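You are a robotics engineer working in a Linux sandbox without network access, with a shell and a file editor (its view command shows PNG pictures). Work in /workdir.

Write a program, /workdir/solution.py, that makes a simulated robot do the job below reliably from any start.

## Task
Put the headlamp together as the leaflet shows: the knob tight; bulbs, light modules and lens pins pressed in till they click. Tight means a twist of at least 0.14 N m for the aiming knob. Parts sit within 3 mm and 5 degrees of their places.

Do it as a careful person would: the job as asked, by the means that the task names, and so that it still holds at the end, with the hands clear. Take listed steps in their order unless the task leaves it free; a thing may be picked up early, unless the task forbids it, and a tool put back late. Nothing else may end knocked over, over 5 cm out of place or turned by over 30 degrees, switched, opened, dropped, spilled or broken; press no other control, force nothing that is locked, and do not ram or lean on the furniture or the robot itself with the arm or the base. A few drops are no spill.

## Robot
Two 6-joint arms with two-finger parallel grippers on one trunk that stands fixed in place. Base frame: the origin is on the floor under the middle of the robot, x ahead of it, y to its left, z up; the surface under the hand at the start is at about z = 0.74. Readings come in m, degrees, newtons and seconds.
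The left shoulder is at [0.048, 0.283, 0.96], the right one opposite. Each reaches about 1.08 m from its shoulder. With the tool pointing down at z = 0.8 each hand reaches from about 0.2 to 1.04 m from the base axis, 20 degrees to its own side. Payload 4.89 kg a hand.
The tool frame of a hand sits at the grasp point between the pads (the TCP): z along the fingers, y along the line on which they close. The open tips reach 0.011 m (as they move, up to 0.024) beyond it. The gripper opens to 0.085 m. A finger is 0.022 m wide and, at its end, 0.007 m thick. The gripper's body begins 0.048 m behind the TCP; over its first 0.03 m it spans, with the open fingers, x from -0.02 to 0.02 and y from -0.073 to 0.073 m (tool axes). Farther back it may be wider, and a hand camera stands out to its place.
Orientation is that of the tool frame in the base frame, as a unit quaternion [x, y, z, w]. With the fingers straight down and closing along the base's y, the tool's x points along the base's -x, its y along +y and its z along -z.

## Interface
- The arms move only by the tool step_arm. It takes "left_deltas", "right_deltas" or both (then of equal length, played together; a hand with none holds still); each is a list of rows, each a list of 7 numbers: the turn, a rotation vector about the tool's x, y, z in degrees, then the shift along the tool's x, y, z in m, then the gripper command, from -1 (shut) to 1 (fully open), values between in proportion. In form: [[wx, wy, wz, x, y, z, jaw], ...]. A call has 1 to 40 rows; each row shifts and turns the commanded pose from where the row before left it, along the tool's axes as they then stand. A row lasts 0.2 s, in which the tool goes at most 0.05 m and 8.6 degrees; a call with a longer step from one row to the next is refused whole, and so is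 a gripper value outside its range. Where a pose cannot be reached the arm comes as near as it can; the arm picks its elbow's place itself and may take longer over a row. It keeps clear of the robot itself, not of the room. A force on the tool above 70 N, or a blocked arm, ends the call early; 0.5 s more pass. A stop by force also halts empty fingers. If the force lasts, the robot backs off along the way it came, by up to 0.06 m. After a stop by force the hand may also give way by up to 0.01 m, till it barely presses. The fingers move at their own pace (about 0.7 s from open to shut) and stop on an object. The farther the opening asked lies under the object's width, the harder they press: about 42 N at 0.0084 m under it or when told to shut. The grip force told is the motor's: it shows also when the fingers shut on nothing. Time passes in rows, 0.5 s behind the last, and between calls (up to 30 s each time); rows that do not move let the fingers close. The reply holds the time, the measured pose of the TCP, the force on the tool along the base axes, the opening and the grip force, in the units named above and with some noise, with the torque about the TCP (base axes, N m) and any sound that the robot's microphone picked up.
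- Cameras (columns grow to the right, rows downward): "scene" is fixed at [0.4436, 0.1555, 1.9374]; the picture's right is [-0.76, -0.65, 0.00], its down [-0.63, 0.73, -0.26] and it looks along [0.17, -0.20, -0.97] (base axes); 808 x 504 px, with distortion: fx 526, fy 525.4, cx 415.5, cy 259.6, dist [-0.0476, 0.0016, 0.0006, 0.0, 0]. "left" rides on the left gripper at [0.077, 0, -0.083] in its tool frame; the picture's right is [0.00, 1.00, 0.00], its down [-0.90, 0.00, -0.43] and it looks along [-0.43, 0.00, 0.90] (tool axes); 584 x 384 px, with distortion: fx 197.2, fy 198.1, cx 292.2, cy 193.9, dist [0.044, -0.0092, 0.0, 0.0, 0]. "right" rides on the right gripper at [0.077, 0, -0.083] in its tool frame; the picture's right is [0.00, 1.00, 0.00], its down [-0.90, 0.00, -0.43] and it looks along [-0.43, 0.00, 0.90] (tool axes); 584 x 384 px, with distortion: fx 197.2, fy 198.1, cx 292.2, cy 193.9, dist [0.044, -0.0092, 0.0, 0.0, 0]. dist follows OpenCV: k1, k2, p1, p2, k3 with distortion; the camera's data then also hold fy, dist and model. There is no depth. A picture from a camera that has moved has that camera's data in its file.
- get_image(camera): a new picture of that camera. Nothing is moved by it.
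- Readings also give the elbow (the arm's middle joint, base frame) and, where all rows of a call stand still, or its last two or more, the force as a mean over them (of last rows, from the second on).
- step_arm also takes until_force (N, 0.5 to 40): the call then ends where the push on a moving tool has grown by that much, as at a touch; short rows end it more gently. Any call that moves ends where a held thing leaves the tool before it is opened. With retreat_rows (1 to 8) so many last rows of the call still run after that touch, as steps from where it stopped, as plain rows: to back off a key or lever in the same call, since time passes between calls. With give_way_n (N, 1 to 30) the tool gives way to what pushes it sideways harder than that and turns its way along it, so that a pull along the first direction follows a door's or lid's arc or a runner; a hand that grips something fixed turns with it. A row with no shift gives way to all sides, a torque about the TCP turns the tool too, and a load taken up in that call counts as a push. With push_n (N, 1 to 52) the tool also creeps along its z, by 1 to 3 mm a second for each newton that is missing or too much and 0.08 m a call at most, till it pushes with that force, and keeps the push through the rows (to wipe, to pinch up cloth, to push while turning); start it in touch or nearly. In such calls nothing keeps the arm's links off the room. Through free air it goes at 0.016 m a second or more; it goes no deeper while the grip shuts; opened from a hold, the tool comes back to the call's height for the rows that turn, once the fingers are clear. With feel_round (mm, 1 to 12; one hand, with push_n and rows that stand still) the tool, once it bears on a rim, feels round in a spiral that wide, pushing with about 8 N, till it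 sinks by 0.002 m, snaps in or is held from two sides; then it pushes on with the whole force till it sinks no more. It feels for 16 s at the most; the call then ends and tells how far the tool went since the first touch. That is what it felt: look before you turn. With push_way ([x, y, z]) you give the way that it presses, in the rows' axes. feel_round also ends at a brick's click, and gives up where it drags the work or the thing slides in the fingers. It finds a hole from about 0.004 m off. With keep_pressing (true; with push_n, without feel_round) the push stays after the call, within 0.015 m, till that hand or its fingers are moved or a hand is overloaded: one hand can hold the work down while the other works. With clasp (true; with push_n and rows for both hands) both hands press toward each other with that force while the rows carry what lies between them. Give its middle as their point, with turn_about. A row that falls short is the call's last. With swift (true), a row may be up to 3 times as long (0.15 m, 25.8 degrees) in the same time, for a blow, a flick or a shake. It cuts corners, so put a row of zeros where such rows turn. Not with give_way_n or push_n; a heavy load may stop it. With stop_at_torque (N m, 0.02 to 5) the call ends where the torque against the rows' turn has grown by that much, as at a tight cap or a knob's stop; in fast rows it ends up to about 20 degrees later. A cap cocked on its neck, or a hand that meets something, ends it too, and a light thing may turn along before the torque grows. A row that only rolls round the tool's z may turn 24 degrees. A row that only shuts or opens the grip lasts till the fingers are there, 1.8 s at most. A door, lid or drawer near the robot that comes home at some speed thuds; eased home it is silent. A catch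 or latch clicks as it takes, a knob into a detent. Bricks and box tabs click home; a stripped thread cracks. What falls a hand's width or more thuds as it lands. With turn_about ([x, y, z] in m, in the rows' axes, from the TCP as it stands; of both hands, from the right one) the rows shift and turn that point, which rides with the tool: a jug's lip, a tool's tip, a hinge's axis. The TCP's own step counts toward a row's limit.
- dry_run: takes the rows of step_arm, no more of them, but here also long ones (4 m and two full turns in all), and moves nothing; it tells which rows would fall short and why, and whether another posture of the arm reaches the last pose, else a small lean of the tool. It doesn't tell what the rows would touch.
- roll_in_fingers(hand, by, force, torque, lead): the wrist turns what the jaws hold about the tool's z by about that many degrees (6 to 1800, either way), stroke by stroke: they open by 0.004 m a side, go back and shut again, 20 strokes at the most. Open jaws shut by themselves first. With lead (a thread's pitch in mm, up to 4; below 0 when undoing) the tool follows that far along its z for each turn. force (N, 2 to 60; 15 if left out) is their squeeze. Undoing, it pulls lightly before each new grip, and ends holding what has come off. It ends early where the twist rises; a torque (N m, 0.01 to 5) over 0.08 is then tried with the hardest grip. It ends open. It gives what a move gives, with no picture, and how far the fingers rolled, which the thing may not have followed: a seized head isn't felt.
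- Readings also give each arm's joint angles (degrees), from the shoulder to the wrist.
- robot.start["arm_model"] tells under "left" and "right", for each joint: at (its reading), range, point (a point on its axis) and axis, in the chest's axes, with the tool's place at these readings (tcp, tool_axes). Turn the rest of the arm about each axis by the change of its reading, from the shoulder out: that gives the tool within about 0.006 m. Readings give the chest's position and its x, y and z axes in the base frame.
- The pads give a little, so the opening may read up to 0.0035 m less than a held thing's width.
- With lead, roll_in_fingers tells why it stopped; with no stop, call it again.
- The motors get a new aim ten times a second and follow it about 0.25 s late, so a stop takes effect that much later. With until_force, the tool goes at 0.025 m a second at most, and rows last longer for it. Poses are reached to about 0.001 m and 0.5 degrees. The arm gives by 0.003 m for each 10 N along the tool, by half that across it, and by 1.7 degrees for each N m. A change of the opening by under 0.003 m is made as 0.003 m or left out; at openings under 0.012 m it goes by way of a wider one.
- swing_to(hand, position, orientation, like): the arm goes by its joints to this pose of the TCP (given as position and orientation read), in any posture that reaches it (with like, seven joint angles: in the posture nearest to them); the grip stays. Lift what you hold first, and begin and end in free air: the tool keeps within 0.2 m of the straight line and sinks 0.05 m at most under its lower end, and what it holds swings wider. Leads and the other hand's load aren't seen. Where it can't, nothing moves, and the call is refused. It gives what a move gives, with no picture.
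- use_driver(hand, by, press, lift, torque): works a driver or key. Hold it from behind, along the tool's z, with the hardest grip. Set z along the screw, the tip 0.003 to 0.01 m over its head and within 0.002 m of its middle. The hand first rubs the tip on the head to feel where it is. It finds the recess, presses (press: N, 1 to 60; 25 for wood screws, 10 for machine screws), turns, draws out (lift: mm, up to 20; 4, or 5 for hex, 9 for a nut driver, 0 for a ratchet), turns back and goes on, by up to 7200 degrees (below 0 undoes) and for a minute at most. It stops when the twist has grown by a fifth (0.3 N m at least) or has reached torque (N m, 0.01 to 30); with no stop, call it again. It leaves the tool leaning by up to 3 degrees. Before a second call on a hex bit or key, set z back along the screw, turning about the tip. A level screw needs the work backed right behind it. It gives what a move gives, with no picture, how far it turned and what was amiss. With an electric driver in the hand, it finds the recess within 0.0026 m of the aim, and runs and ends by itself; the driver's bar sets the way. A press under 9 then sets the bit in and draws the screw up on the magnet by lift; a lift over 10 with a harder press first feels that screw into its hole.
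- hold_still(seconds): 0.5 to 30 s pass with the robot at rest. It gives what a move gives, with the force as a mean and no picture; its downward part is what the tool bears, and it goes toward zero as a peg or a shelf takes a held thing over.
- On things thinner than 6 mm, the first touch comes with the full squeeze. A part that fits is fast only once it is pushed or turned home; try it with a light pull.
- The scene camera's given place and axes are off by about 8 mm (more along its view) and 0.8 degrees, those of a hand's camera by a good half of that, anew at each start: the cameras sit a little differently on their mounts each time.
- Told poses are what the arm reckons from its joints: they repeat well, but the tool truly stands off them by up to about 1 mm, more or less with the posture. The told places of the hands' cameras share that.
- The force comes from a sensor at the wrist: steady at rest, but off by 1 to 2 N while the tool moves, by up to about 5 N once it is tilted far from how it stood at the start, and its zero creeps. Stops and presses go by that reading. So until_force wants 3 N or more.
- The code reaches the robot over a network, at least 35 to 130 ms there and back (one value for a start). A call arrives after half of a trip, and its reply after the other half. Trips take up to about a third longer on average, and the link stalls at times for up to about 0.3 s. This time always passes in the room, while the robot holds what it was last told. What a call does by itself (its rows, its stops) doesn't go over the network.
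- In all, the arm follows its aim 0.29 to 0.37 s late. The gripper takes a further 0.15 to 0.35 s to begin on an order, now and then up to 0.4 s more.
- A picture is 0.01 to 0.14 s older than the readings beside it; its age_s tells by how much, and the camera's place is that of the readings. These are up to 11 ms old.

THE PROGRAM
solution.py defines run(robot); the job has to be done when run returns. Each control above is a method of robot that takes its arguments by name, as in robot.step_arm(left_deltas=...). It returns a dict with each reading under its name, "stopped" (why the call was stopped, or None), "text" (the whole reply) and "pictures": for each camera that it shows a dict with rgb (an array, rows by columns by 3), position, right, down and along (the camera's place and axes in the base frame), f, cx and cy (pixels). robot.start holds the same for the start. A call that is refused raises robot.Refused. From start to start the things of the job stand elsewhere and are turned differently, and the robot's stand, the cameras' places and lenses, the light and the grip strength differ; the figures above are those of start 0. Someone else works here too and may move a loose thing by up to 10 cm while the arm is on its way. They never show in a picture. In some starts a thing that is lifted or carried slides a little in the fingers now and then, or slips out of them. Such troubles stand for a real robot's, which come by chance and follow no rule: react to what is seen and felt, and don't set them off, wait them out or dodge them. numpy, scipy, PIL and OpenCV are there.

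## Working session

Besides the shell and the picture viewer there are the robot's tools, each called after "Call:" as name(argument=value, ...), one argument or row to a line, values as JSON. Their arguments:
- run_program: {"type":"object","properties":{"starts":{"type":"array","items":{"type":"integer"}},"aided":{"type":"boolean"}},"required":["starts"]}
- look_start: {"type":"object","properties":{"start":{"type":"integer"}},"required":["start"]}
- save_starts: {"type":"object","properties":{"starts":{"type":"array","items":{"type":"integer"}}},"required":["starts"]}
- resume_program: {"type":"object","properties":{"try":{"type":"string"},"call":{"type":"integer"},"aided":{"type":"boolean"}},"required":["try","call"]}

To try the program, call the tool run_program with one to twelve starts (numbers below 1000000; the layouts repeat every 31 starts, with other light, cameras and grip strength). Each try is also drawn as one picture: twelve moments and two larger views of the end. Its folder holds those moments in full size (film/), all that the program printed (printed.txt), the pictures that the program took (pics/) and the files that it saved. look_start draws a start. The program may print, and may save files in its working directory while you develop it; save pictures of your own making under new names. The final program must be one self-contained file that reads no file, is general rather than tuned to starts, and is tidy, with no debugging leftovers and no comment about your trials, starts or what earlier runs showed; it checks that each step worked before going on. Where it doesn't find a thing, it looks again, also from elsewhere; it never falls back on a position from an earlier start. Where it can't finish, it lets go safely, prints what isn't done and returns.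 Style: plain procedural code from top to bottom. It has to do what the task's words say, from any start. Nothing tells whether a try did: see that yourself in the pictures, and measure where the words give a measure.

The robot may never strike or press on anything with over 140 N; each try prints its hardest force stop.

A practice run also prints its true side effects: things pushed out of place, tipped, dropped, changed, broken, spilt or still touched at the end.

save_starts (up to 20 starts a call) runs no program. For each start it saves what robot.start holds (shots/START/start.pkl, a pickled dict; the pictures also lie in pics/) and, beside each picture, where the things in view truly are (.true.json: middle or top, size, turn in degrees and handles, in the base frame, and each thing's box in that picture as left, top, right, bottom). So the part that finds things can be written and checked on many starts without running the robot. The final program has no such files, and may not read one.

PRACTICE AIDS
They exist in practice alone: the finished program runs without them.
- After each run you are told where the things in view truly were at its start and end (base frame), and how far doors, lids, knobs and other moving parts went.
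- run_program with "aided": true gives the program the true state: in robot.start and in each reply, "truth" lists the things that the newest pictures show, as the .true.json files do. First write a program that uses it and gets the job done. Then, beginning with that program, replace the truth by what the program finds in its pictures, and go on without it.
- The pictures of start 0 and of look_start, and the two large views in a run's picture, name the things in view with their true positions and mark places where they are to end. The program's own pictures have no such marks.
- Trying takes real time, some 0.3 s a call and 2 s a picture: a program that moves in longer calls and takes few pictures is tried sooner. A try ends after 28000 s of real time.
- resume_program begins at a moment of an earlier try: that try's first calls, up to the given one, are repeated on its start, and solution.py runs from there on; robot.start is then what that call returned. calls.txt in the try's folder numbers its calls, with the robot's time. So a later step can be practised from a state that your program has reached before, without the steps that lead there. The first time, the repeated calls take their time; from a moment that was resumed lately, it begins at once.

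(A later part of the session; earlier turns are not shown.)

```bash
cd /workdir; cat src/42_fit.py src/43_find.py src/45_look.py
```

```text
# ---------------------------------------------------------------- finding the parts

# Ranges of warmth, greenness and brightness, with the table as white.
COLOURS = {"dark": ((-0.2, 0.12), (-0.07, 0.07), (0.01, 0.62)), "white": ((-0.1, 0.1), (-0.05, 0.05), (1.12, 4)),
           "glass": ((-0.18, 0.05), (-0.05, 0.05), (0.75, 2)), "metal": ((-0.25, 0.2), (-0.06, 0.06), (0.2, 4)),
           "clear": ((-0.2, 0.3), (-0.05, 0.05), (0.55, 2)), "amber": ((0.9, 3), (-0.15, 0.1), (0.2, 2)),
           "blue": ((-0.5, -0.2), (-0.06, 0.06), (0.65, 2)), "green": ((-1, 0), (0.22, 2), (0.1, 1.3)),
           "red": ((0.6, 3), (-2, -0.33), (0.1, 1.2)), "gold": ((0.2, 1.6), (0.03, 0.5), (0.3, 2)),
           "paper": ((-0.1, 0.2), (-0.05, 0.05), (1.05, 4)), "black": ((-0.25, 1), (-0.1, 0.1), (0.01, 0.58))}


def add_features(view):
    """Adds each pixel's tint, relative to the table, and the direction of its edge as a doubled angle."""
    table = grid(np.arange(-260, 400, 15), np.arange(-590, 590, 15), [0])
    table = table[(height_at(table, 14) == 0) & in_sight(view, table)]
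    shown = sample(view["smooth"], project(view, table)) if len(table) > 30 else view["smooth"][view["free"] > 0]
    rgb = view["smooth"] / np.median(shown, axis=0).astype(np.float32)
    light = rgb.mean(2)
    view["tint"] = np.dstack([(rgb[..., 0] - rgb[..., 2]) / light, 1.5 * (rgb[..., 1] / light - 1), np.log(light)])
    gx, gy = (cv2.Sobel(np.sqrt(rgb), -1, *way, scale=1 / 8) for way in ((1, 0), (0, 1)))
    energy = (gx * gx + gy * gy).sum(2)
    floor = 0.016 ** 2 + 4 * np.median(energy[view["free"] > 0])
    view["edges"] = np.dstack([(gx * gx - gy * gy).sum(2), 2 * (gx * gy).sum(2)]) * (view["free"] / (energy + floor))[..., None]


def likeness(tint, colour):
    low, high = np.array(COLOURS[colour]).T
    low[2], high[2] = np.log([low[2], high[2]])
    return np.exp(-((np.maximum(np.maximum(low - tint, tint - high), 0) / [0.09, 0.07, 0.15]) ** 2).sum(-1))


def in_sight(view, points, margin=0):
    """Which points the camera sees past its own hand and past what is in the height map."""
    eye = eye_of(view)
    seen = (sample(view["free"], project(view, points)) > 0) & (carry(inverse(eye), points)[..., 2] > 30)
    ray = eye[:3, 3] - points
    ray = ray / np.maximum(ray[..., 2:], 0.3 * np.linalg.norm(ray, axis=-1, keepdims=True))
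    for rise in (2, 6, 11, 17, 24, 32, 42, 53, 65):
        above = points + rise * ray
        seen &= above[..., 2] > height_at(above, margin)
    return seen


def fit_part(kind, T, views, spread, spans, frame=None):
    """Fits a part's pose to the edges in the views. It is expected within spread (turns and shifts in the frame) of T."""
    shape, step = PARTS[kind], 6 if kind in PLATES else 2.5
    frame = pose(T[:3, 3]) if frame is None else frame
    x, in_frame = np.zeros(6), inverse(frame) @ T

    def moved(x):
        return frame @ pose(x[3:], twist(x[:3])) @ in_frame

    def residuals(dx):
        return np.concatenate([(project(view, carry(moved(x + dx), m[0])) * m[1]).sum(1) - m[2] for view, m in matches])

    for span in spans:
        matches = [(view, match_edges(view, shape, moved(x), span, step)) for view in views]
        weight = np.concatenate([m[3] * in_sight(view, carry(moved(x), m[0])) for view, m in matches])
        if weight.sum() > 3:
            x = x + robust_step(residuals, weight, np.array(spread, float), x, max(span / 4, 0.4))[0]
    return moved(x)


CLEAR, LIKELY = 0.43, 0.29  # agreements with which a part counts as seen


def agreement(kind, T, views, shifts=np.zeros((1, 3)), colours=0.6):
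    """How well edges and, with that weight, colours agree with the part at that pose, for each shift: from about 0 to 1."""
    edges, count, shares = np.zeros(len(shifts)), 0, {colour: [] for colour in S["spots"][kind]}
    for view in views:
        eye = carry(inverse(T), eye_of(view)[:3, 3])
        points, ways = outline(PARTS[kind], eye, 8 if kind in PLATES else 3)
        world = carry(T, points)
        seen = in_sight(view, world + shifts[len(shifts) // 2])
        u, v = unit(project(view, carry(T, points + ways)) - project(view, world))[seen].T
        edges += (sample(view["edges"], project(view, world[seen] + shifts[:, None])) * np.c_[v * v - u * u, -2 * u * v]).sum((1, 2))
        count += max(seen.sum(), 0.4 * len(seen))
        for colour, (spots, normals) in S["spots"][kind].items():
            world = carry(T, spots[(normals @ T[2, :3] > 0.4) & (normals @ unit(eye) > 0.4)])
            world = world[in_sight(view, world + shifts[len(shifts) // 2])]
            shares[colour].append(likeness(sample(view["tint"], project(view, world + shifts[:, None])), colour))
    shares = [np.concatenate(share, 1).mean(1) for share in shares.values() if sum(s.shape[1] for s in share) > 3]
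    return edges / max(count, 1) * np.prod(np.add(shares or [0], 0.03), 0) ** (colours / max(len(shares), 1))


def sharpness(view, points):
    """How much a view tells about the places; most from near and from above."""
    ray = eye_of(view)[:3, 3] - points
    distance = np.linalg.norm(ray, axis=-1)
    return (250 / distance) ** 4 * (ray[..., 2] / distance) ** 2


def best_views(views, point, radius):
    around = point + radius * grid([-1, 0, 1], [-1, 0, 1], [0]) + 6 * UP
    worth = [(sharpness(view, point) * in_sight(view, around).mean() ** 4, i) for i, view in enumerate(views)]
    return [views[i] for value, i in sorted(worth, reverse=True)[:3] if value > 0.02 * max(worth)[0]]


def top_view(views, cells, height):
    """Tint and edge strength at that height over the known things, blended from the views; and which cells were seen."""
    points = cells + (np.maximum(height_at(cells, 2), 0) + height)[:, None] * UP
    sums, weights = np.zeros((len(cells), 4)), np.full(len(cells), 1e-9)
    for view in views:
        i = np.flatnonzero(sharpness(view, points) > 0.01)
        weight = sharpness(view, points[i]) * in_sight(view, points[i], 2)
        layers = np.dstack([view["tint"], np.linalg.norm(view["edges"], axis=2)])
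        sums[i] += weight[:, None] * sample(layers, project(view, points[i]))
        weights[i] += weight
    return sums / weights[:, None], weights > 0.01


def clues(kind, views, window):
    """Places in the window where a part of this kind may lie, the likeliest first, each with the headings to try."""
    xs, ys = np.arange(window[0], window[1], 2), np.arange(window[2], window[3], 2)
    cells = grid(xs, ys, [0])
    layers, seen = top_view(views, cells, 8)
    colour = {"mask": "dark", "clear lens": "dark", "projector lens": "blue", "light module": "green",
              "lens pin": "red", "amber cover": "amber", "amber bulb": "amber"}.get(kind)
    ground, taken = height_at(cells), read_map(S["taken"], cells)
    if colour:
        cue = likeness(layers[:, :3], colour) * (ground < (20 if kind in PLATES else 110)) * (taken < 2)
    else:
        level = -cv2.dilate(-ground.reshape(len(xs), -1), disc(2)).ravel() > height_at(cells, 5) - 3
        cue = np.maximum(layers[:, 3] * likeness(layers[:, :3], "metal"), likeness(layers[:, :3], "glass") * (ground > 0))
        cue *= level * (ground < 40) * (taken == 0)
    cue = (cue * seen * (cells[:, 0] > TABLE[0] + 3) * (abs(cells[:, 1]) < TABLE[3] - 12)).reshape(len(xs), -1).astype(np.float32)
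    radius = 26 if kind in PLATES + COVERS + ("bowl",) else 12
    if kind in PLATES:
        yaws, offsets, scores = np.arange(0, 180, 4), np.arange(-150, 151, 2), []
        dark = [body for body in PARTS[kind] if body[-1] == "dark"]
        for yaw in yaws:
            d = depth(dark, grid(offsets, offsets, [dark[0][3] + 2.5]) @ turn("z", yaw)).reshape(len(offsets), -1)
            kernel = (d < 0) / (d < 0).sum() - 0.5 * (abs(d - 10) < 4) / (abs(d - 10) < 4).sum()
            scores.append(cv2.filter2D(cue, -1, kernel.astype(np.float32), borderType=cv2.BORDER_CONSTANT))
        scores = np.array(scores)
    else:
        scores = cv2.GaussianBlur(cue, (0, 0), radius / 4, borderType=cv2.BORDER_CONSTANT)[None]
    found = []
    while scores.max() > 0.1 and len(found) < (4 if kind in PLATES else 12):
        k, i, j = np.unravel_index(scores.argmax(), scores.shape)
        found.append((np.array([xs[i], ys[j], 0.0]), yaws[k] + np.array([0, 180]) if kind in PLATES else np.arange(0, 360, 20)))
        scores[:, np.hypot(xs[:, None] - xs[i], ys - ys[j]) < (1.0 if kind == "bowl" else 1.3) * radius] = 0
    return found


def resting(kind, T):
    """The poses lowered or raised till the part lies on what is under it."""
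    hull = S["hulls"][kind] @ np.swapaxes(T[..., :3, :3], -1, -2)
    under = np.maximum(height_at(T[..., None, :3, 3] + hull * 0.8), 0)
    return shifted(T, ((under - hull[..., 2]).max(-1) - T[..., 2, 3])[..., None] * UP)


def settled(kind, T):
    """The pose of rest that is nearest to a fitted one, in a holder or on a flat top; None where there is none near."""
    for place in HOLDERS.get(kind, ()):
        if np.linalg.norm(T[:3, 3] - place) < 5 and T[2, 2] > 0.98:
            return pose(place, turn("z", np.degrees(np.arctan2(T[1, 0], T[0, 0]))))
    ups = [R[2] for R in RESTS[kind][:1 if kind in PLATES else None]]
    if kind in ROUND:
        ups = [np.r_[unit(T[2, :2]) * np.hypot(*up[:2]), up[2]] for up in ups]
    if kind == "light module":
        ups += [up * [-1, -1, 1] for up in ups]
    up = max(ups, key=lambda up: T[2, :3] @ up)
    flat = resting(kind, pose(T[:3, 3], twist(np.degrees(np.cross(T[:3, :3] @ up, UP))) @ T[:3, :3]))
    return flat if T[2, :3] @ up > 0.98 and abs(flat[2, 3] - T[2, 3]) < 3.5 else None


def refine(kind, T, views):
    """The part's pose fitted from a rough one, at rest where that agrees about as well; with its agreement."""
    spread, spans = ([6, 6, 6, 8, 8, 8], (8, 6, 4, 3, 2)) if kind in PLATES else ([8, 8, 12, 4, 4, 3], (3, 2, 1.5))
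    T = fit_part(kind, T, views, spread, spans)
    score, flat = agreement(kind, T, views)[0], settled(kind, T)
    if flat is not None:
        flat = fit_part(kind, flat, views, [0.2, 0.2, 5, 2, 2, 0.1], (2, 1.5))
        score, T = max((score, T), (agreement(kind, flat, views)[0] + 0.035, flat), key=lambda fit: fit[0])
    if kind in CLICKING and abs(T[2, 2]) < 0.5:
        # A long straight edge agrees just as well farther along.
        score -= max(agreement(kind, T, views, np.outer([-45, 0, 45], T[:3, 2] * [1, 1, 0]))[::2].min(), 0)
    return score * (abs(T[1, 3]) < TABLE[3] - 22 and T[0, 3] < TABLE[1] - 60), T


def match(kind, place, yaws, views):
    """The pose near the place that agrees best with the views, with its agreement."""
    radius = 100 if kind in PLATES else 25 if kind in COVERS + ("bowl",) else 12
    views = best_views(views, place + (max(height_at(place, 5), 0) + 8) * UP, radius)
    if not views:
        return 0, None
    guesses = [(agreement(kind, pose(p), views)[0], pose(p)) for p in HOLDERS.get(kind, ()) if np.hypot(*(p - place)[:2]) < 20]
    offsets = np.arange(-15, 16, 2.5) if kind == "bowl" else np.arange(-10, 11, 2.5)
    places = place + grid(offsets, offsets, [0])
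    for R in RESTS[kind]:
        for yaw in yaws[:1] if abs(R[2, 2]) > 0.999 and kind in ROUND else yaws:
            T = resting(kind, pose(places, turn("z", yaw) @ R))
            scores = agreement(kind, T[0], views, T[:, :3, 3] - T[0, :3, 3])
            guesses.append((scores.max(), T[scores.argmax()]))
    guesses.sort(key=lambda guess: -guess[0])
    return max((refine(kind, T, views) for score, T in guesses[:4] if score > 0.12), key=lambda fit: fit[0], default=(0, None))


def find_leaflet(views):
    """The pose of the leaflet, which leans back behind the housing, with its agreement."""
    shifts = grid(np.arange(-60, 61, 4), np.arange(-260, 261, 8), [0])
    guesses = []
    for yaw in np.arange(-18, 19, 2):
        T = pose([270, -40, 136], turn("z", yaw) @ turn("y", -60.5))
        scores = agreement("leaflet", T, views, shifts)
        guesses.append((scores.max(), shifted(T, shifts[scores.argmax()])))
    T = fit_part("leaflet", max(guesses, key=lambda guess: guess[0])[1], views, [0.5, 1, 3, 6, 6, 2], (6, 4, 3, 2))
    return agreement("leaflet", T, views)[0], T


def overlaps(kind, T):
    """Whether a part at that pose would run into a part that is known."""
    core = carry(T, S["hulls"][kind] * 0.8)
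    return any((depth(PARTS[thing["kind"]], carry(inverse(thing["pose"]), core)) < -1).mean() > 0.04
               for thing in S["things"] if thing["pose"] is not None and not thing["hand"])


def search(views, window):
    """Looks in the views for the parts whose place is not known: first for clear matches, then for likely ones."""
    for least in (CLEAR, LIKELY):
        for kind in PARTS:
            missing = [thing for thing in S["things"] if thing["kind"] == kind and thing["pose"] is None and not thing["hand"]]
            if kind == "leaflet" or not missing:
                continue
            map_room()
            fits = []
            for place, yaws in clues(kind, views, window):
                sure = [T[:2, 3] for score, T in fits if score > CLEAR + 0.08]
                if len(sure) < len(missing) and all(np.linalg.norm(p - place[:2]) > 22 for p in sure):
                    fits.append(match(kind, place, yaws, views))
            for score, T in sorted(fits, key=lambda fit: -fit[0]):
                doubted = score > least and any(k == kind and np.linalg.norm(p - T[:3, 3]) < 12 for k, p in S["mistakes"])
                if missing and score > least + 0.2 * doubted and not overlaps(kind, T):
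                    nearest = min(range(len(missing)), key=lambda i: np.linalg.norm(missing[i]["last"] - T[:3, 3]))
                    missing.pop(nearest).update(pose=T, last=T[:3, 3], score=score, views=[], fresh=False)


# ---------------------------------------------------------------- looking

def take_view(hand):
    view = make_view(S["robot"].get_image(camera=hand)["pictures"][hand], hand)
    add_features(view)
    return view


def viewpoint(hand, target, distance, yaws, earlier):
    """The tool pose from which to see the target: near one of the yaws, unhidden, and away from the earlier views."""
    options = grid(np.arange(-180, 180, 15), (0, -20, 20, -35), (0, -25, 25), (0, 40, 90))
    R = turn("z", options[:, 0]) @ TOOL_DOWN @ turn("y", options[:, 1]) @ turn("x", options[:, 2])
    aim = carry(CAMERA_MOUNT, unit(np.array([0, -0.33, 1])) * (distance + options[:, 3:]))
    T = pose(target - (R @ aim[..., None])[..., 0], R)
    sight = unit((T @ CAMERA_MOUNT)[:, :3, 3] - target)
    cost = abs((options[:, :1] - yaws + 180) % 360 - 180).min(1) / 70 + abs(options[:, 1:]) @ [1 / 25, 1 / 15, 1 / 40]
    for view in earlier:
        apart = np.degrees(np.arccos(np.clip(sight @ unit(eye_of(view)[:3, 3] - target), -1, 1)))
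        cost += 6 * np.clip(1 - apart / 40, 0, 1)
    rays = (target + grid([-10, 10], [-10, 10], [0]))[:, None] + sight[:, None, None] * np.arange(10, 90, 8)[:, None]
    cost += 8 * (rays[..., 2] < read_map(S["fixed heights"][0], rays)).any(2).mean(1)
    cost += SIDE[hand] * -carry(S["bench"], target)[1] / 300 + 0.7 * S[hand]["parked"]
    cost[(arm_room(hand, T) < 10) | (lift_needed(T, FULLY_OPEN, np.zeros((0, 3)), 16) > 0)] = np.inf
    return cost.min(), hand, T[cost.argmin()]


def look(hands, target, distance, yaws=None, earlier=()):
    """Takes a view of the target with the handier of the hands. Gives a list of that view, empty where none can be had."""
    map_room()
    options = []
    for hand in hands:
        x = tool(hand)[:3, 0]
        options.append(viewpoint(hand, np.array(target, float), distance, yaws or [np.degrees(np.arctan2(-x[1], -x[0]))], earlier))
    cost, hand, T = min(options, key=lambda option: option[0])
    if cost == np.inf:
        return []
    travel(hand, T, FULLY_OPEN)
    return [take_view(hand)]


def survey(shift, distance):
    """Views of the whole table, taken from right to left."""
    targets = ([((-170, y + shift, 0), [0]) for y in range(-400, 401, 200)]
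               + [((70, y + shift, 0), [90, -90]) for y in range(-425, 426, 170)])
    return [view for target, yaws in sorted(targets, key=lambda t: t[0][1]) for view in look(S["hands"], target, distance, yaws)]


def in_view(thing, views):
    """The share of the thing's upper side that the best of the views should show."""
    points = carry(thing["pose"], S["hulls"][thing["kind"]])
    points = points[points[:, 2] >= np.median(points[:, 2]) - 0.5]
    return max((in_sight(view, points).mean() for view in views if sharpness(view, thing["last"]) > 0.4), default=0)


def review(views, wanted):
    """Brings what is known of the loose things around the wanted one up to date."""
    centre = wanted["last"]
    for thing in S["things"]:
        if thing["pose"] is None or thing["done"] or thing["hand"] or np.linalg.norm(thing["last"] - centre) > 210:
            continue
        kind, T = thing["kind"], thing["pose"]
        map_room([thing])
        if thing is wanted:
            yaws = np.degrees(np.arctan2(T[1, 0], T[0, 0])) + (np.array([0, 180]) if kind in PLATES else np.arange(0, 360, 20))
            score, fitted = max(refine(kind, T, views), match(kind, centre * [1, 1, 0], yaws, views), key=lambda fit: fit[0])
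            if score > LIKELY:
                thing.update(pose=fitted, last=fitted[:3, 3], score=score, views=views, fresh=True)
            else:
                thing["pose"] = None
                S["mistakes"].append((kind, centre))
        elif in_view(thing, views) > 0.7 and refine(kind, T, best_views(views, thing["last"], 12) or views)[0] < 0.15:
            thing["pose"] = None
    if any(thing["pose"] is None and np.linalg.norm(thing["last"] - centre) < 210 for thing in S["things"] if not thing["hand"]):
        far = 280 if wanted["kind"] in PLATES else 170
        search(views, (max(centre[0] - far, -290), centre[0] + far, centre[1] - far, centre[1] + far))


def look_closely(thing):
    """Looks at the thing, or at where it was, from two sides."""
    distance = 230 if thing["kind"] in PLATES or thing["pose"] is None else 165
    target = thing["last"] if thing["pose"] is not None else thing["last"] * [1, 1, 0] + (max(height_at(thing["last"]), 0) + 10) * UP
    views = look(S["hands"], target, distance)
    views += look([view["hand"] for view in views] or S["hands"], target, distance, earlier=views)
    review(views, thing)


def find(kind):
    """A loose part of this kind, freshly seen. Where none is known it looks where one was last, then all over the table."""
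    parts = [thing for thing in S["things"] if thing["kind"] == kind and not thing["done"]]
    rounds = [(0, 250), (70, 200), (-70, 220)]
    looked = []
    for _ in range(12):
        known = [thing for thing in parts if thing["pose"] is not None]
        lost = [thing for thing in parts if abs(thing["last"]).max() < 700 and not any(thing is other for other in looked)]
        if known:
            thing = min(known, key=lambda t: (t["failures"] // 2, -t["moves"], t["pose"][2, 2] < 0.9, -t["score"]))
            if not thing["fresh"]:
                look_closely(thing)
            if thing["pose"] is not None and thing["fresh"]:
                return thing
        elif lost:
            looked.append(lost[0])
            look_closely(lost[0])
        elif rounds:
            S["mistakes"] *= len(rounds) > 1
            search(survey(*rounds.pop(0)), WHOLE_TABLE)
        else:
            break
    raise Stuck(f"no {kind} is to be found")


def get_to_know_bench():
    """Finds the bench, calibrates both hand cameras on it, and finds the leaflet and the parts."""
    first = [make_view(picture, name if name in SIDE else None) for name, picture in S["robot"].start["pictures"].items()]
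    find_bench(first)
    map_fixtures(leaflet_known=False)
    views = survey(0, 250)
    if find_bench(views) < 0.25:
        raise Stuck("the housing and the boards are not to be found")
    for hand in sorted(SIDE, key=lambda hand: S[hand]["parked"]):
        for yaw in (90, -90):
            views += look([hand], (0, 0, 40), 170, [yaw])
    S["views"] = first + views
    misfit = {hand: calibrate(hand, tries) for hand, tries in (("right", 8), ("left", 8), ("right", 2))}
    S["hands"] = [hand for hand in SIDE if sum(view["hand"] == hand for view in views) > 2 and misfit[hand] < 0.58]
    if not S["hands"]:
        raise Stuck("the pictures of the fixtures do not fit together")
    views = [view for view in views if view["hand"] in S["hands"]]
    map_fixtures(leaflet_known=True)
    map_room()
    for view in views:
        add_features(view)
    score, T = find_leaflet(views)
    if score > 0.15:
        S["things"].append(new_thing("leaflet") | {"pose": T, "done": True})
    else:
        map_fixtures(leaflet_known=False)
    search(views, WHOLE_TABLE)
```

```bash
cd /workdir; cat src/40_views.py; cat dev/trace.py; cat dev/build.sh; cat dev/rep.py; cat dev/ed.py
```

```text
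# ---------------------------------------------------------------- pictures

# How far off may be: the camera's turn and shift on its mount, its zoom, the bench's shift and turn.
ARM_SPREAD = np.array([0.6, 0.6, 0.6, 4, 4, 8, 0.004, 30, 30, 0.3, 3])


def camera_pose(picture):
    axes = np.array([picture["right"], picture["down"], picture["along"]], float).T
    return pose(np.array(picture["position"]) * 1000, Rotation.from_matrix(axes).as_matrix())


def make_view(picture, hand):
    """An undistorted picture with the pixels marked that the hand itself leaves free."""
    K = np.array([[picture["f"], 0, picture["cx"]], [0, picture["fy"], picture["cy"]], [0, 0, 1]], float)
    height, width = picture["rgb"].shape[:2]
    u, v = cv2.initUndistortRectifyMap(K, np.array(picture["dist"], float), None, K, (width, height), cv2.CV_32FC1)
    rgb = cv2.remap(picture["rgb"].astype(np.float32) / 255, u, v, cv2.INTER_CUBIC, borderMode=cv2.BORDER_REPLICATE)
    view = {"hand": hand, "K": K, "rgb": np.clip(rgb, 0.004, 1), "told": camera_pose(picture)}
    free = ((u > 1) & (u < width - 2) & (v > 1) & (v < height - 2)).astype(np.uint8)
    if hand:
        view["tool"] = pose(told_tool(hand)[:3, 3], (view["told"] @ inverse(CAMERA_MOUNT))[:3, :3])
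        y, z = opening(hand) / 2, tip(opening(hand))
        blocks = [grid([-12, 12], [y - 0.5, y + 8], [z - 38, z + 1]), grid([-9, 9], [y, y + 14], [z - 38, z - 5]),
                  grid([-15, 15], [y - 1, y + 34], [z - 56, z - 37]), grid([-9, 9], [y + 20, 69], [-95, z - 48]),
                  np.r_[grid([-21, 21], [y - 1, y + 15], [z - 44]), grid([-21, 21], [5, 22], [-85])],
                  grid([-17, 17], [0, 30], [-100, -47])]
        mount = CAMERA_MOUNT @ S[hand]["mount"]
        for block in blocks:
            for side in (-1, 1):
                corners = pixels(K, carry(inverse(mount), block * [1, side, 1]))
                cv2.fillConvexPoly(free, cv2.convexHull(np.round(corners).astype(np.int32)), 0)
        free = cv2.erode(free, np.ones((5, 5), np.uint8))
    view["free"] = free
    view["smooth"] = cv2.GaussianBlur(view["rgb"], (0, 0), 0.7)
    return view


def eye_of(view):
    """The camera's pose in the bench frame, by the present calibration."""
    if not view["hand"]:
        return inverse(S["bench"]) @ view["told"]
    arm = S[view["hand"]]
    return inverse(arm["bench"]) @ view["tool"] @ CAMERA_MOUNT @ arm["mount"]


def pixels(K, points):
    return points[..., :2] / np.maximum(points[..., 2:], 1) * [K[0, 0], K[1, 1]] + K[:2, 2]


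def project(view, points):
    zoom = S[view["hand"]]["zoom"] if view["hand"] else 1
    return pixels(view["K"], carry(inverse(eye_of(view)), points) * [zoom, zoom, 1])


def sample(image, uv, outside=0):
    flat = uv.reshape(-1, 2).astype(np.float32)
    flat = np.r_[flat, np.zeros((200 - len(flat) % 200, 2), np.float32)].reshape(-1, 200, 2)
    values = cv2.remap(image, flat, None, cv2.INTER_LINEAR, borderValue=(outside,) * 4)
    return values.reshape(-1, *image.shape[2:])[:uv[..., 0].size].reshape(uv.shape[:-1] + image.shape[2:])


def find_bench(views):
    """Sets the bench frame roughly, by the two wooden boards and the dark housing. Tells how well they matched."""
    S["bench"] = pose([0, 0, 740])
    for hand in SIDE:
        S[hand]["bench"] = S["bench"]
    xs, ys = np.arange(0, 1400, 5), np.arange(-1200, 1200, 5)
    cells = grid(xs, ys, [18])
    sums, weights = np.zeros((len(cells), 2)), np.full(len(cells), 0.3)
    for view in views:
        rgb = view["smooth"] / np.median(view["smooth"][view["free"] > 0], axis=0)
        red, green, blue = rgb.transpose(2, 0, 1)
        wood = np.clip((red - blue) / (red + blue) / 0.2, 0, 1) * (abs(2 * green - red - blue) < 0.4 * (red - blue))
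        light = rgb.mean(2) / np.percentile(rgb.mean(2)[view["free"] > 0], 75)
        uv = project(view, cells)
        seen = sample(view["free"], uv)
        sums += seen[:, None] * sample(np.dstack([wood, np.clip((0.65 - light) / 0.2, 0, 1)]).astype(np.float32), uv)
        weights += seen
    maps = (sums / weights[:, None]).reshape(len(xs), len(ys), 2).astype(np.float32)
    offsets = np.arange(-450, 451, 5)
    best = (-1, None)
    for yaw in np.arange(-90, 90, 1.5):
        points = grid(offsets, offsets, [15]) @ turn("z", yaw)
        score = 0
        for shape, channel in (([LEFT_BOARD[0]], 0), ([RIGHT_BOARD[0]], 0), ([HOUSING[1]], 1)):
            d = depth(shape, points).reshape(len(offsets), -1)
            inside, around = d < 0, (d > 3) & (d < 30)
            kernel = (inside / inside.sum() - around / around.sum()).astype(np.float32)
            score = score + cv2.filter2D(maps[..., channel], -1, kernel, borderType=cv2.BORDER_CONSTANT) / 3
        i, j = np.unravel_index(score.argmax(), score.shape)
        if score[i, j] > best[0]:
            best = (score[i, j], pose([xs[i], ys[j], 740], turn("z", yaw)))
    S["bench"] = S["left"]["bench"] = S["right"]["bench"] = best[1]
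    return best[0]


def match_edges(view, shape, T, span, step):
    """For points on the shape's outline: the points, normals in the picture, places of the nearest edges, and weights."""
    eye = eye_of(view)
    points, ways = outline(shape, carry(inverse(T), eye[:3, 3]), step)
    world = carry(T, points)
    uv = project(view, world)
    along = unit(project(view, carry(T, points + ways)) - uv)
    normal = along[:, ::-1] * [1, -1]
    s = np.arange(-span - 2, span + 2.01, 0.5)
    lines = uv[:, None] + s[:, None] * normal[:, None]
    profile = sum(sample(view["smooth"], lines + k * along[:, None]) for k in (-0.8, 0, 0.8)) / 3
    slope = np.linalg.norm(profile[:, 2:] - profile[:, :-2], axis=2)
    contrast = slope / np.sqrt(np.linalg.norm(profile[:, 1:-1], axis=2) + 1e-4)
    peak = (slope[:, 1:-1] >= slope[:, :-2]) & (slope[:, 1:-1] > slope[:, 2:])
    merit = np.sqrt(contrast[:, 1:-1]) * peak * np.exp(-0.5 * (s[2:-2] / (0.6 * span + 0.5)) ** 2)
    rows, i = np.arange(len(uv)), merit.argmax(1) + 1
    before, at, after = slope[rows, i - 1], slope[rows, i], slope[rows, i + 1]
    offset = np.clip(s[i + 1] + 0.25 * (before - after) / np.minimum(before - 2 * at + after, -1e-9), -span, span)
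    weight = np.clip((contrast[rows, i] - 0.012) / 0.03, 0, 1) * (merit.max(1) > 0)
    weight *= sample(view["free"], uv) * (carry(inverse(eye), world)[:, 2] > 30)
    keep = weight > 0
    return points[keep], normal[keep], ((uv * normal).sum(1) + offset)[keep], weight[keep]


def robust_step(residuals, weight, spread, start, scale):
    """One robust Gauss-Newton step; the unknowns stand at start and are expected within spread of zero."""
    n = len(spread)
    r = residuals(np.zeros(n))
    J = np.array([(residuals(d) - r) / 0.02 for d in np.diag(spread) * 0.02]).T
    x = np.zeros(n)
    for _ in range(8):
        w = weight / (1 + ((r + J @ x) / scale) ** 2)
        x = -np.linalg.solve(J.T @ (J * w[:, None]) + np.eye(n), J.T @ (w * r) + start / spread)
    return x * spread, r + J @ x


def fit_arm(hand, views, errors, spans, step):
    """Fits the camera's mount and the bench's place in this arm's reckoning to the fixtures; with the misfit in pixels."""
    arm = S[hand]

    def apply(x):
        arm["errors"], arm["mount"], arm["zoom"] = x, pose(x[3:6], twist(x[:3])), 1 + x[6]
        arm["bench"] = S["bench"] @ pose(x[7:10], turn("z", x[10]))

    def residuals(dx):
        apply(errors + dx)
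        return np.concatenate([(project(view, m[0]) * m[1]).sum(1) - m[2] for view, m in matches])

    for span in spans:
        apply(errors)
        matches = [(view, match_edges(view, shape, pose(), span, step)) for view in views for shape in FIXTURES]
        dx, misfit = robust_step(residuals, np.concatenate([m[3] for _, m in matches]), ARM_SPREAD, errors, span / 5)
        errors = errors + dx
    apply(errors)
    return np.minimum(abs(misfit), 1).mean(), errors


def calibrate(hand, tries):
    """Fits an arm to all its views, from several first guesses."""
    views = [view for view in S["views"] if view["hand"] == hand]
    random = np.random.default_rng(0)
    best = (np.inf, S[hand]["errors"])
    guesses = [best[1], np.r_[np.zeros(7), S[OTHER[hand]]["errors"][7:]]]
    for attempt in range(tries):
        scatter = random.normal(size=11) * [0.2, 0.2, 0.2, 2, 2, 5, 0, 3, 3, 0, 0.7]
        guess = guesses[attempt] if attempt < 2 else scatter + best[1] * (attempt % 2)
        best = min(best, fit_arm(hand, views, guess, (8, 6, 4, 3, 2), 10), key=lambda fit: fit[0])
    return fit_arm(hand, views, best[1], (3, 2, 1.5), 4)[0]




# ---- practice tracing
import pickle as _pk, time as _tm, base64 as _b64, traceback as _tb, sys as _sys
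np.set_printoptions(precision=1, suppress=True, linewidth=200)
_L = {"n": 0, "f": None, "views": {}, "snaps": [], "truth": [], "d": 0, "t0": _tm.time()}
_NAMES = {'headlamp mask': 'mask', 'polished headlamp lens': 'clear lens', 'reflector bowl': 'bowl', 'running light module': 'light module'}
def _log(*a):
    if _L["f"] is None: _L["f"] = open("trace.txt", "w")
    _L["f"].write("%4d %6.1f %4d " % (_L["n"], S["reply"].get("time_s", 0), _tm.time() - _L["t0"]) + " " * _L["d"] + " ".join(str(x) for x in a) + "\n"); _L["f"].flush()
def _ps(T):
    if T is None: return "None"
    return "%s t%.0f y%.0f" % (T[:3, 3], np.degrees(np.arccos(np.clip(T[2, 2], -1, 1))), np.degrees(np.arctan2(T[1, 2], T[0, 2]) if abs(T[2, 2]) < .98 else np.arctan2(T[1, 0], T[0, 0])))
def _tr(kind, T, hand="right"):
    c = [(carry(inverse(S[hand]["bench"]), np.array(t["centre"]) * 1000.), t) for t in _L["truth"] if _NAMES.get(t["name"], t["name"]) == kind]
    if not c or T is None: return ""
    p, t = min(c, key=lambda c: np.linalg.norm(c[0] - T[:3, 3]))
    return "<err %s tilt %s>" % (T[:3, 3] - p, t.get("tilt"))
def _th(t):
    return "%s#%d %s s%.2f %s" % (t["kind"], [i for i, o in enumerate(S["things"]) if o is t][0], _ps(t["pose"]), t["score"], _tr(t["kind"], t["pose"]))
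def _light(x):
    if isinstance(x, dict):
        if "rgb" in x and "K" in x: return ("VIEW", x.get("id"))
        for i, t in enumerate(S["things"]):
            if x is t: return ("THING", i)
        return {k: _light(v) for k, v in x.items()}
    if isinstance(x, (list, tuple)): return type(x)(_light(v) for v in x)
    return x
def _snap(name, args):
    st = {k: _light(S[k]) for k in ("bench", "left", "right", "mistakes", "hands", "leaflet known") if k in S}
    st["things"] = [{k: _light(v) for k, v in t.items() if "stamp" not in k} for t in S["things"]]
    st["reply"] = {k: v for k, v in S["reply"].items() if k not in ("pictures", "arm_model")}
    _L["snaps"].append(_pk.dumps(dict(n=_L["n"], name=name, args=_light(args), state=st, truth=_L["truth"])))
def _save():
    _pk.dump(dict(views=_L["views"], snaps=_L["snaps"]), open("snaps.pkl", "wb"))
_act = act
def act(control, **a):
    _L["n"] += 1
    try: r = _act(control, **a)
    except Trouble as e:
        _log("REFUSED", control, e); raise
    if r.get("truth"): _L["truth"] = r["truth"]
    hand = a.get("hand") or ("left" if "left_deltas" in a else "right")
    opts = {k: (len(v) if "deltas" in k else v) for k, v in a.items() if k not in ("push_way", "hand")}
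    T = tool(hand) if "bench" in S[hand] else pose()
    extra = [l for l in r["text"].split("\n") if any(w in l for w in ("heard", "felt", "sank", "short", "rolled")) and "stopped" not in l]
    _log(".", hand[0], *opts.values() if len(opts) == 1 else [opts], "->", T[:3, 3], "lean %.1f" % np.degrees(np.arccos(min(1, -T[2, 2]))), "w%.1f" % opening(hand), "F", np.array(r[hand + "_contact_force"]), (r["stopped"] or "")[:230], *extra)
    return r
_mv = make_view
def make_view(picture, hand):
    v = _mv(picture, hand); v["id"] = (_L["n"], hand)
    _L["views"][v["id"]] = dict(pic={k: x for k, x in picture.items() if k != "rgb"}, reply={k: x for k, x in S["reply"].items() if hand and k.startswith(hand)})
    return v
class _Robot:
    def __init__(s, r): s.r = r
    def __getattr__(s, k): return getattr(s.r, k)
    def get_image(s, **a):
        _L["n"] += 1; r = s.r.get_image(**a)
        if r.get("truth"): _L["truth"] = r["truth"]
        _log("* picture", a["camera"]); return r
def _wrap(name, before=None, after=None, snap=True):
    if name not in globals(): return
    f = globals()[name]
    def g(*a, **k):
        if snap: _snap(name, a)
        _log(">", name, before(*a, **k) if before else ""); _L["d"] += 1
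        try: r = f(*a, **k)
        except Trouble as e:
            _L["d"] -= 1; _log("!", name, e); raise
        _L["d"] -= 1
        if after: _log("<", name, after(r, *a))
        return r
    globals()[name] = g
_gr = lambda G: "g%s lean %.1f" % (G[:3, 3], np.degrees(np.arctan2(-G[0, 2], -G[2, 2])) if abs(G[1, 2]) < abs(G[0, 2]) else np.degrees(np.arctan2(-G[1, 2], -G[2, 2])))
_wrap("calibrate", lambda h, t: h, lambda r, h, t: "%.2f %s" % (r, S[h]["errors"]))
_wrap("search", lambda v, w: "%d views %s" % (len(v), np.array(w)), lambda r, v, w: "".join("\n        " + _th(t) for t in S["things"] if not t["done"] and not t["hand"] and (t["pose"] is None or w == WHOLE_TABLE)))
_wrap("review", lambda v, t: _th(t), lambda r, v, t: _th(t))
_wrap("do_step", lambda k, g, *a: "%s %s" % (k, g[:3, 3]), lambda r, *a: _save())
_wrap("next_move", lambda t, *a: _th(t), lambda r, *a: "DRAG %s %s %s" % (r[1][0], _ps(r[1][1]), r[1][2]) if r[2] is None else "%s cost %.1f %s %s w%s tool %s; targets %s" % (r[0]["kind"], r[1][0], r[1][1], _gr(r[1][3]), r[1][4], _ps(r[1][2]), np.array([t["onward"] for t in r[2]])))
_wrap("pick", lambda t, *a: _th(t), lambda r, t, *a: _th(t))
_wrap("check_grasp", lambda t, *a: _gr(t["grasp"]), lambda r, t, *a: "%s %s" % (_gr(t["grasp"]), _tr(t["kind"], tool(t["hand"]) @ inverse(t["grasp"]), t["hand"])))
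_wrap("best_place", None, lambda r, *a: "%s final %s tool %s" % (_ps(r[0]["pose"]), r[0]["final"], _ps(r[1])))
_wrap("put", None, lambda r, t, *a: "%s %s" % (r, _th(t)))
_wrap("descend", lambda h, g, *a, **k: g[:3, 3], lambda r, *a: "%s %.1f" % r, snap=False)
_wrap("inspect", None, lambda r, t, *a: "%s %s" % (r, _th(t)))
_wrap("set_down"); _wrap("press_on_top"); _wrap("drag"); _wrap("survey")
_sv = survey
def survey(*a):
    _L["s"] = _L.get("s", 0) + 1
    if _L["s"] > 5: raise RuntimeError("too many surveys")
    return _sv(*a)
_wrap("finish")
_print = print
def print(*a):
    _log("PRINT", *a); _print("[%d]" % _L["n"], *[str(x).split(": ", 1)[-1][:60] for x in a]); _L["p"] = _L.get("p", 0) + 1
    if _L["p"] == 18 or (_tm.time() - _L["t0"] > 4500 and "not done" not in a[0]): raise RuntimeError("too many troubles")
_run = run
def run(robot):
    try:
        if _RESUME:
            st = _pk.loads(_b64.b64decode(_RESUME)); _L["n"] = st["n"]
            def resumed():
                S.update({k: v for k, v in st["state"].items() if k != "reply"})
                for t in S["things"]: t["views"] = []
                map_fixtures(True); map_room()
            globals()["get_to_know_bench"] = resumed
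            del STEPS[:sum(t["done"] and t["kind"] != "leaflet" for t in st["state"]["things"])]
        if _STEPS: del STEPS[_STEPS:]
        _run(_Robot(robot))
    except Exception:
        _log(_tb.format_exc()); _print(_tb.format_exc()[-300:])
    finally:
        _save(); _print("calls", _L["n"], "real", int(_tm.time() - _L["t0"]))
# usage: build.sh [steps [run call]]  -> traced solution.py ; build.sh final -> clean one
cd /workdir
if [ "$1" = final ]; then cat src/[0-9]*.py > solution.py; exit; fi
(cat src/[0-9]*.py dev/trace.py; echo "_STEPS = ${1:-0}"; python3 - "$2" "$3" <<'P'
import sys,pickle,base64,glob
if sys.argv[1]:
    d=glob.glob('/workdir/runs/%s*'%sys.argv[1])[0]
    s=[b for b in pickle.load(open(d+'/snaps.pkl','rb'))['snaps'] if pickle.loads(b)['n']==int(sys.argv[2])]
    print('_RESUME = %r'%base64.b64encode(s[-1]).decode())
else: print('_RESUME = None')
P
) > solution.py
python3 -c "import solution" && echo built
exec(open('/workdir/dev/lib.py').read())
_R={}
def run(name):
    d=glob.glob('/workdir/runs/%s*'%name)[0];x=pickle.load(open(d+'/snaps.pkl','rb'));_R.clear();_R.update(dir=d,views=x['views'],snaps=[pickle.loads(b) for b in x['snaps']],cache={})
    fs=[f for f in sorted(glob.glob(d+'/pics/*.png'),key=lambda f:int(f.split('/')[-1].split('_')[0])) if '/000_' not in f];ids=sorted(k for k in _R['views'] if k[0])
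    _R['files']=dict(zip(ids[::-1],fs[::-1]))|{k:'%s/pics/000_%s.png'%(d,k[1] or 'scene') for k in _R['views'] if not k[0]}
    if 'skins' not in S or 'grasps' not in S:
        S['things']=[];prep();model_grasps()
    return _R['snaps']
def getview(i):
    if isinstance(i,int): i=[k for k in _R['views'] if k[0]==i][0]
    if i not in _R['cache']:
        m=_R['views'][i];keep=S.get('reply');S['reply']=m['reply']
        v=make_view(m['pic']|{'rgb':cv2.imread(_R['files'][i])[:,:,::-1]},i[1]);v['id']=i;S['reply']=keep
        add_features(v);_R['cache'][i]=v
    return _R['cache'][i]
def _heavy(x):
    if isinstance(x,tuple) and len(x)==2 and isinstance(x[0],str) and x[0]=='VIEW': return getview(x[1]) if x[1] in _R['views'] else None
    if isinstance(x,tuple) and len(x)==2 and isinstance(x[0],str) and x[0]=='THING': return S['things'][x[1]]
    if isinstance(x,dict): return {k:_heavy(v) for k,v in x.items()}
    if isinstance(x,(list,tuple)): return type(x)(_heavy(v) for v in x)
    return x
def at(n,name=None,k=0):
    import copy
    s=copy.deepcopy([s for s in _R['snaps'] if s['n']==n and name in(None,s['name'])][k]);S.update(s['state']);_R['truth']=s['truth']
    map_fixtures(True);map_room()
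    for t in S['things']: t['views']=[v for v in _heavy(t['views']) if v is not None]
    return _heavy(s['args'])
def tru(hand='right'): return [(NAMES.get(t['name'],t['name']),carry(inverse(S[hand]['bench']),np.array(t['centre'])*1000.),t.get('tilt')) for t in _R['truth']]
def show(ims,cols=None,sc=1): mont(ims,'/workdir/view/a.png',cols or len(ims),sc)
def thingcrop(v,kind,T,half=None,size=240,g=1.0):
    half=half or (150 if kind in PLATES else 45 if kind in COVERS+('bowl',) else 30)
    return np.vstack([crop(v,T[:3,3],half,size,g=g),crop(v,T[:3,3],half,size,PARTS[kind],T,g=g)])
def sub(f,a,b):
    f='/workdir/'+f;s=open(f).read();assert s.count(a)==1,(f,s.count(a),a);open(f,'w').write(s.replace(a,b))
def between(f,a,b,new):
    f='/workdir/'+f;s=open(f).read();i=s.index(a);j=s.index(b,i+1) if b else len(s);open(f,'w').write(s[:i]+new+s[j:])
```

```bash
cd /workdir; cat dev/tr.sh; ls runs | tail -20; grep -n "do_step\|PRINT" runs/019_start24/trace.txt | cut -c1-150 | tail -40
```

```text
# usage: tr.sh run from to [v]   (v: with robot calls)
f=$(ls -d /workdir/runs/$1*/ | head -1)trace.txt
awk -v a=$2 -v b=$3 '$1+0>=a && $1+0<=b && $1 ~ /^[0-9]+$/' $f | grep -v "> best_place\|> put\|> inspect\|\* picture\|> check_grasp\|> review\|> next_move\|> pick\|> descend\|> search\|< search\|PRINT" | (if [ -z "$4" ]; then grep -v " \. [lr] "; else cat; fi) | sed -E 's/^ *([0-9]+) +[0-9.]+ +[0-9]+ +/\1 /; s/stopped in row [0-9]+ \((left|right) hand\): //; s/the force on the tool changed by as much as was asked.*row/TOUCH/; s/the commanded pose[^.;]*//; s/(left|right)_deltas/n/; s/  +/ /g; s/white bulb/wb/g; s/light module/mod/g' | cut -c1-${W:-190}
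015_start4
016_start5
017_start1
017_start5
017_start7
018_start13
018_start14
018_start5
018_start6
018_start8
019_start10
019_start14
019_start18
019_start19
019_start22
019_start24
019_start3
019_start30
019_start5
019_start9
840: 500 1144.4 1699 > do_step light module [-36.  -78.   50.5]
931: 550 1253.6 1793 < do_step None
932: 550 1253.6 1793 > do_step bowl [17. 74. 46.]
982: 579 1300.1 1835 < do_step None
983: 579 1300.1 1835 > do_step bowl [17.  0. 46.]
1032: 607 1364.6 1898 < do_step None
1033: 607 1364.6 1898 > do_step bowl [ 17. -74.  46.]
1084: 637 1415.5 1947 < do_step None
1085: 637 1415.5 1947 > do_step projector lens [17. 74. 71.]
1135: 666 1473.1 2009 < do_step None
1136: 666 1473.1 2009 > do_step amber cover [ 17.  -74.   65.5]
1170: 683 1499.4 2034  PRINT amber cover: the amber cover cannot be put anywhere as it is held
1232: 715 1557.0 2098  PRINT amber cover: the amber cover stopped 2.8 mm over its place
1251: 723 1583.8 2144  PRINT amber cover: the amber cover stopped 2.9 mm over its place
1304: 748 1624.8 2190  PRINT amber cover: the amber cover cannot be put anywhere as it is held
1356: 772 1664.3 2236  PRINT amber cover: the amber cover cannot be put anywhere as it is held
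1401: 793 1698.5 2274  PRINT amber cover: the amber cover cannot be put anywhere as it is held
1457: 821 1739.3 2319  PRINT amber cover: the amber cover cannot be put anywhere as it is held
1527: 859 1798.3 2388 < do_step None
1528: 859 1798.3 2388 > do_step mask [ 0.   0.  69.5]
1577: 887 1842.0 2435 < do_step None
1578: 887 1842.0 2435 > do_step clear lens [ 0.  0. 77.]
1627: 915 1893.8 2495 < do_step None
1628: 915 1893.8 2495 > do_step lens pin [76. 70. 63.]
1713: 973 1991.3 2602  PRINT lens pin: the lens pin stopped 12.3 mm over its place
1742: 995 2023.4 2648  PRINT lens pin: the lens pin stopped 12.1 mm over its place
1794:1025 2086.8 2719  PRINT lens pin: the lens pin stopped 7.5 mm over its place
1837:1049 2133.8 2774  PRINT lens pin: the lens pin slipped out of the fingers
1940:1111 2243.5 2897 < do_step None
1941:1111 2243.5 2897 > do_step lens pin [ 76. -70.  63.]
2054:1180 2368.4 3045 < do_step None
2055:1180 2368.4 3045 > do_step lens pin [-76.  70.  63.]
2101:1213 2419.5 3108  PRINT lens pin: the lens pin stopped 13.5 mm over its place
2130:1235 2451.4 3152  PRINT lens pin: the lens pin stopped 13.1 mm over its place
2193:1278 2525.3 3254 < do_step None
2194:1278 2525.3 3254 > do_step lens pin [-76. -70.  63.]
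2313:1367 2721.1 3456  PRINT lens pin: the fingers shut to 0 mm, not on the lens pin
2315:  File "solution.py", line 1643, in do_step
2332:    do_step(steps[0][0], pose(steps[0][1]))
2337:  File "solution.py", line 1650, in do_step
```

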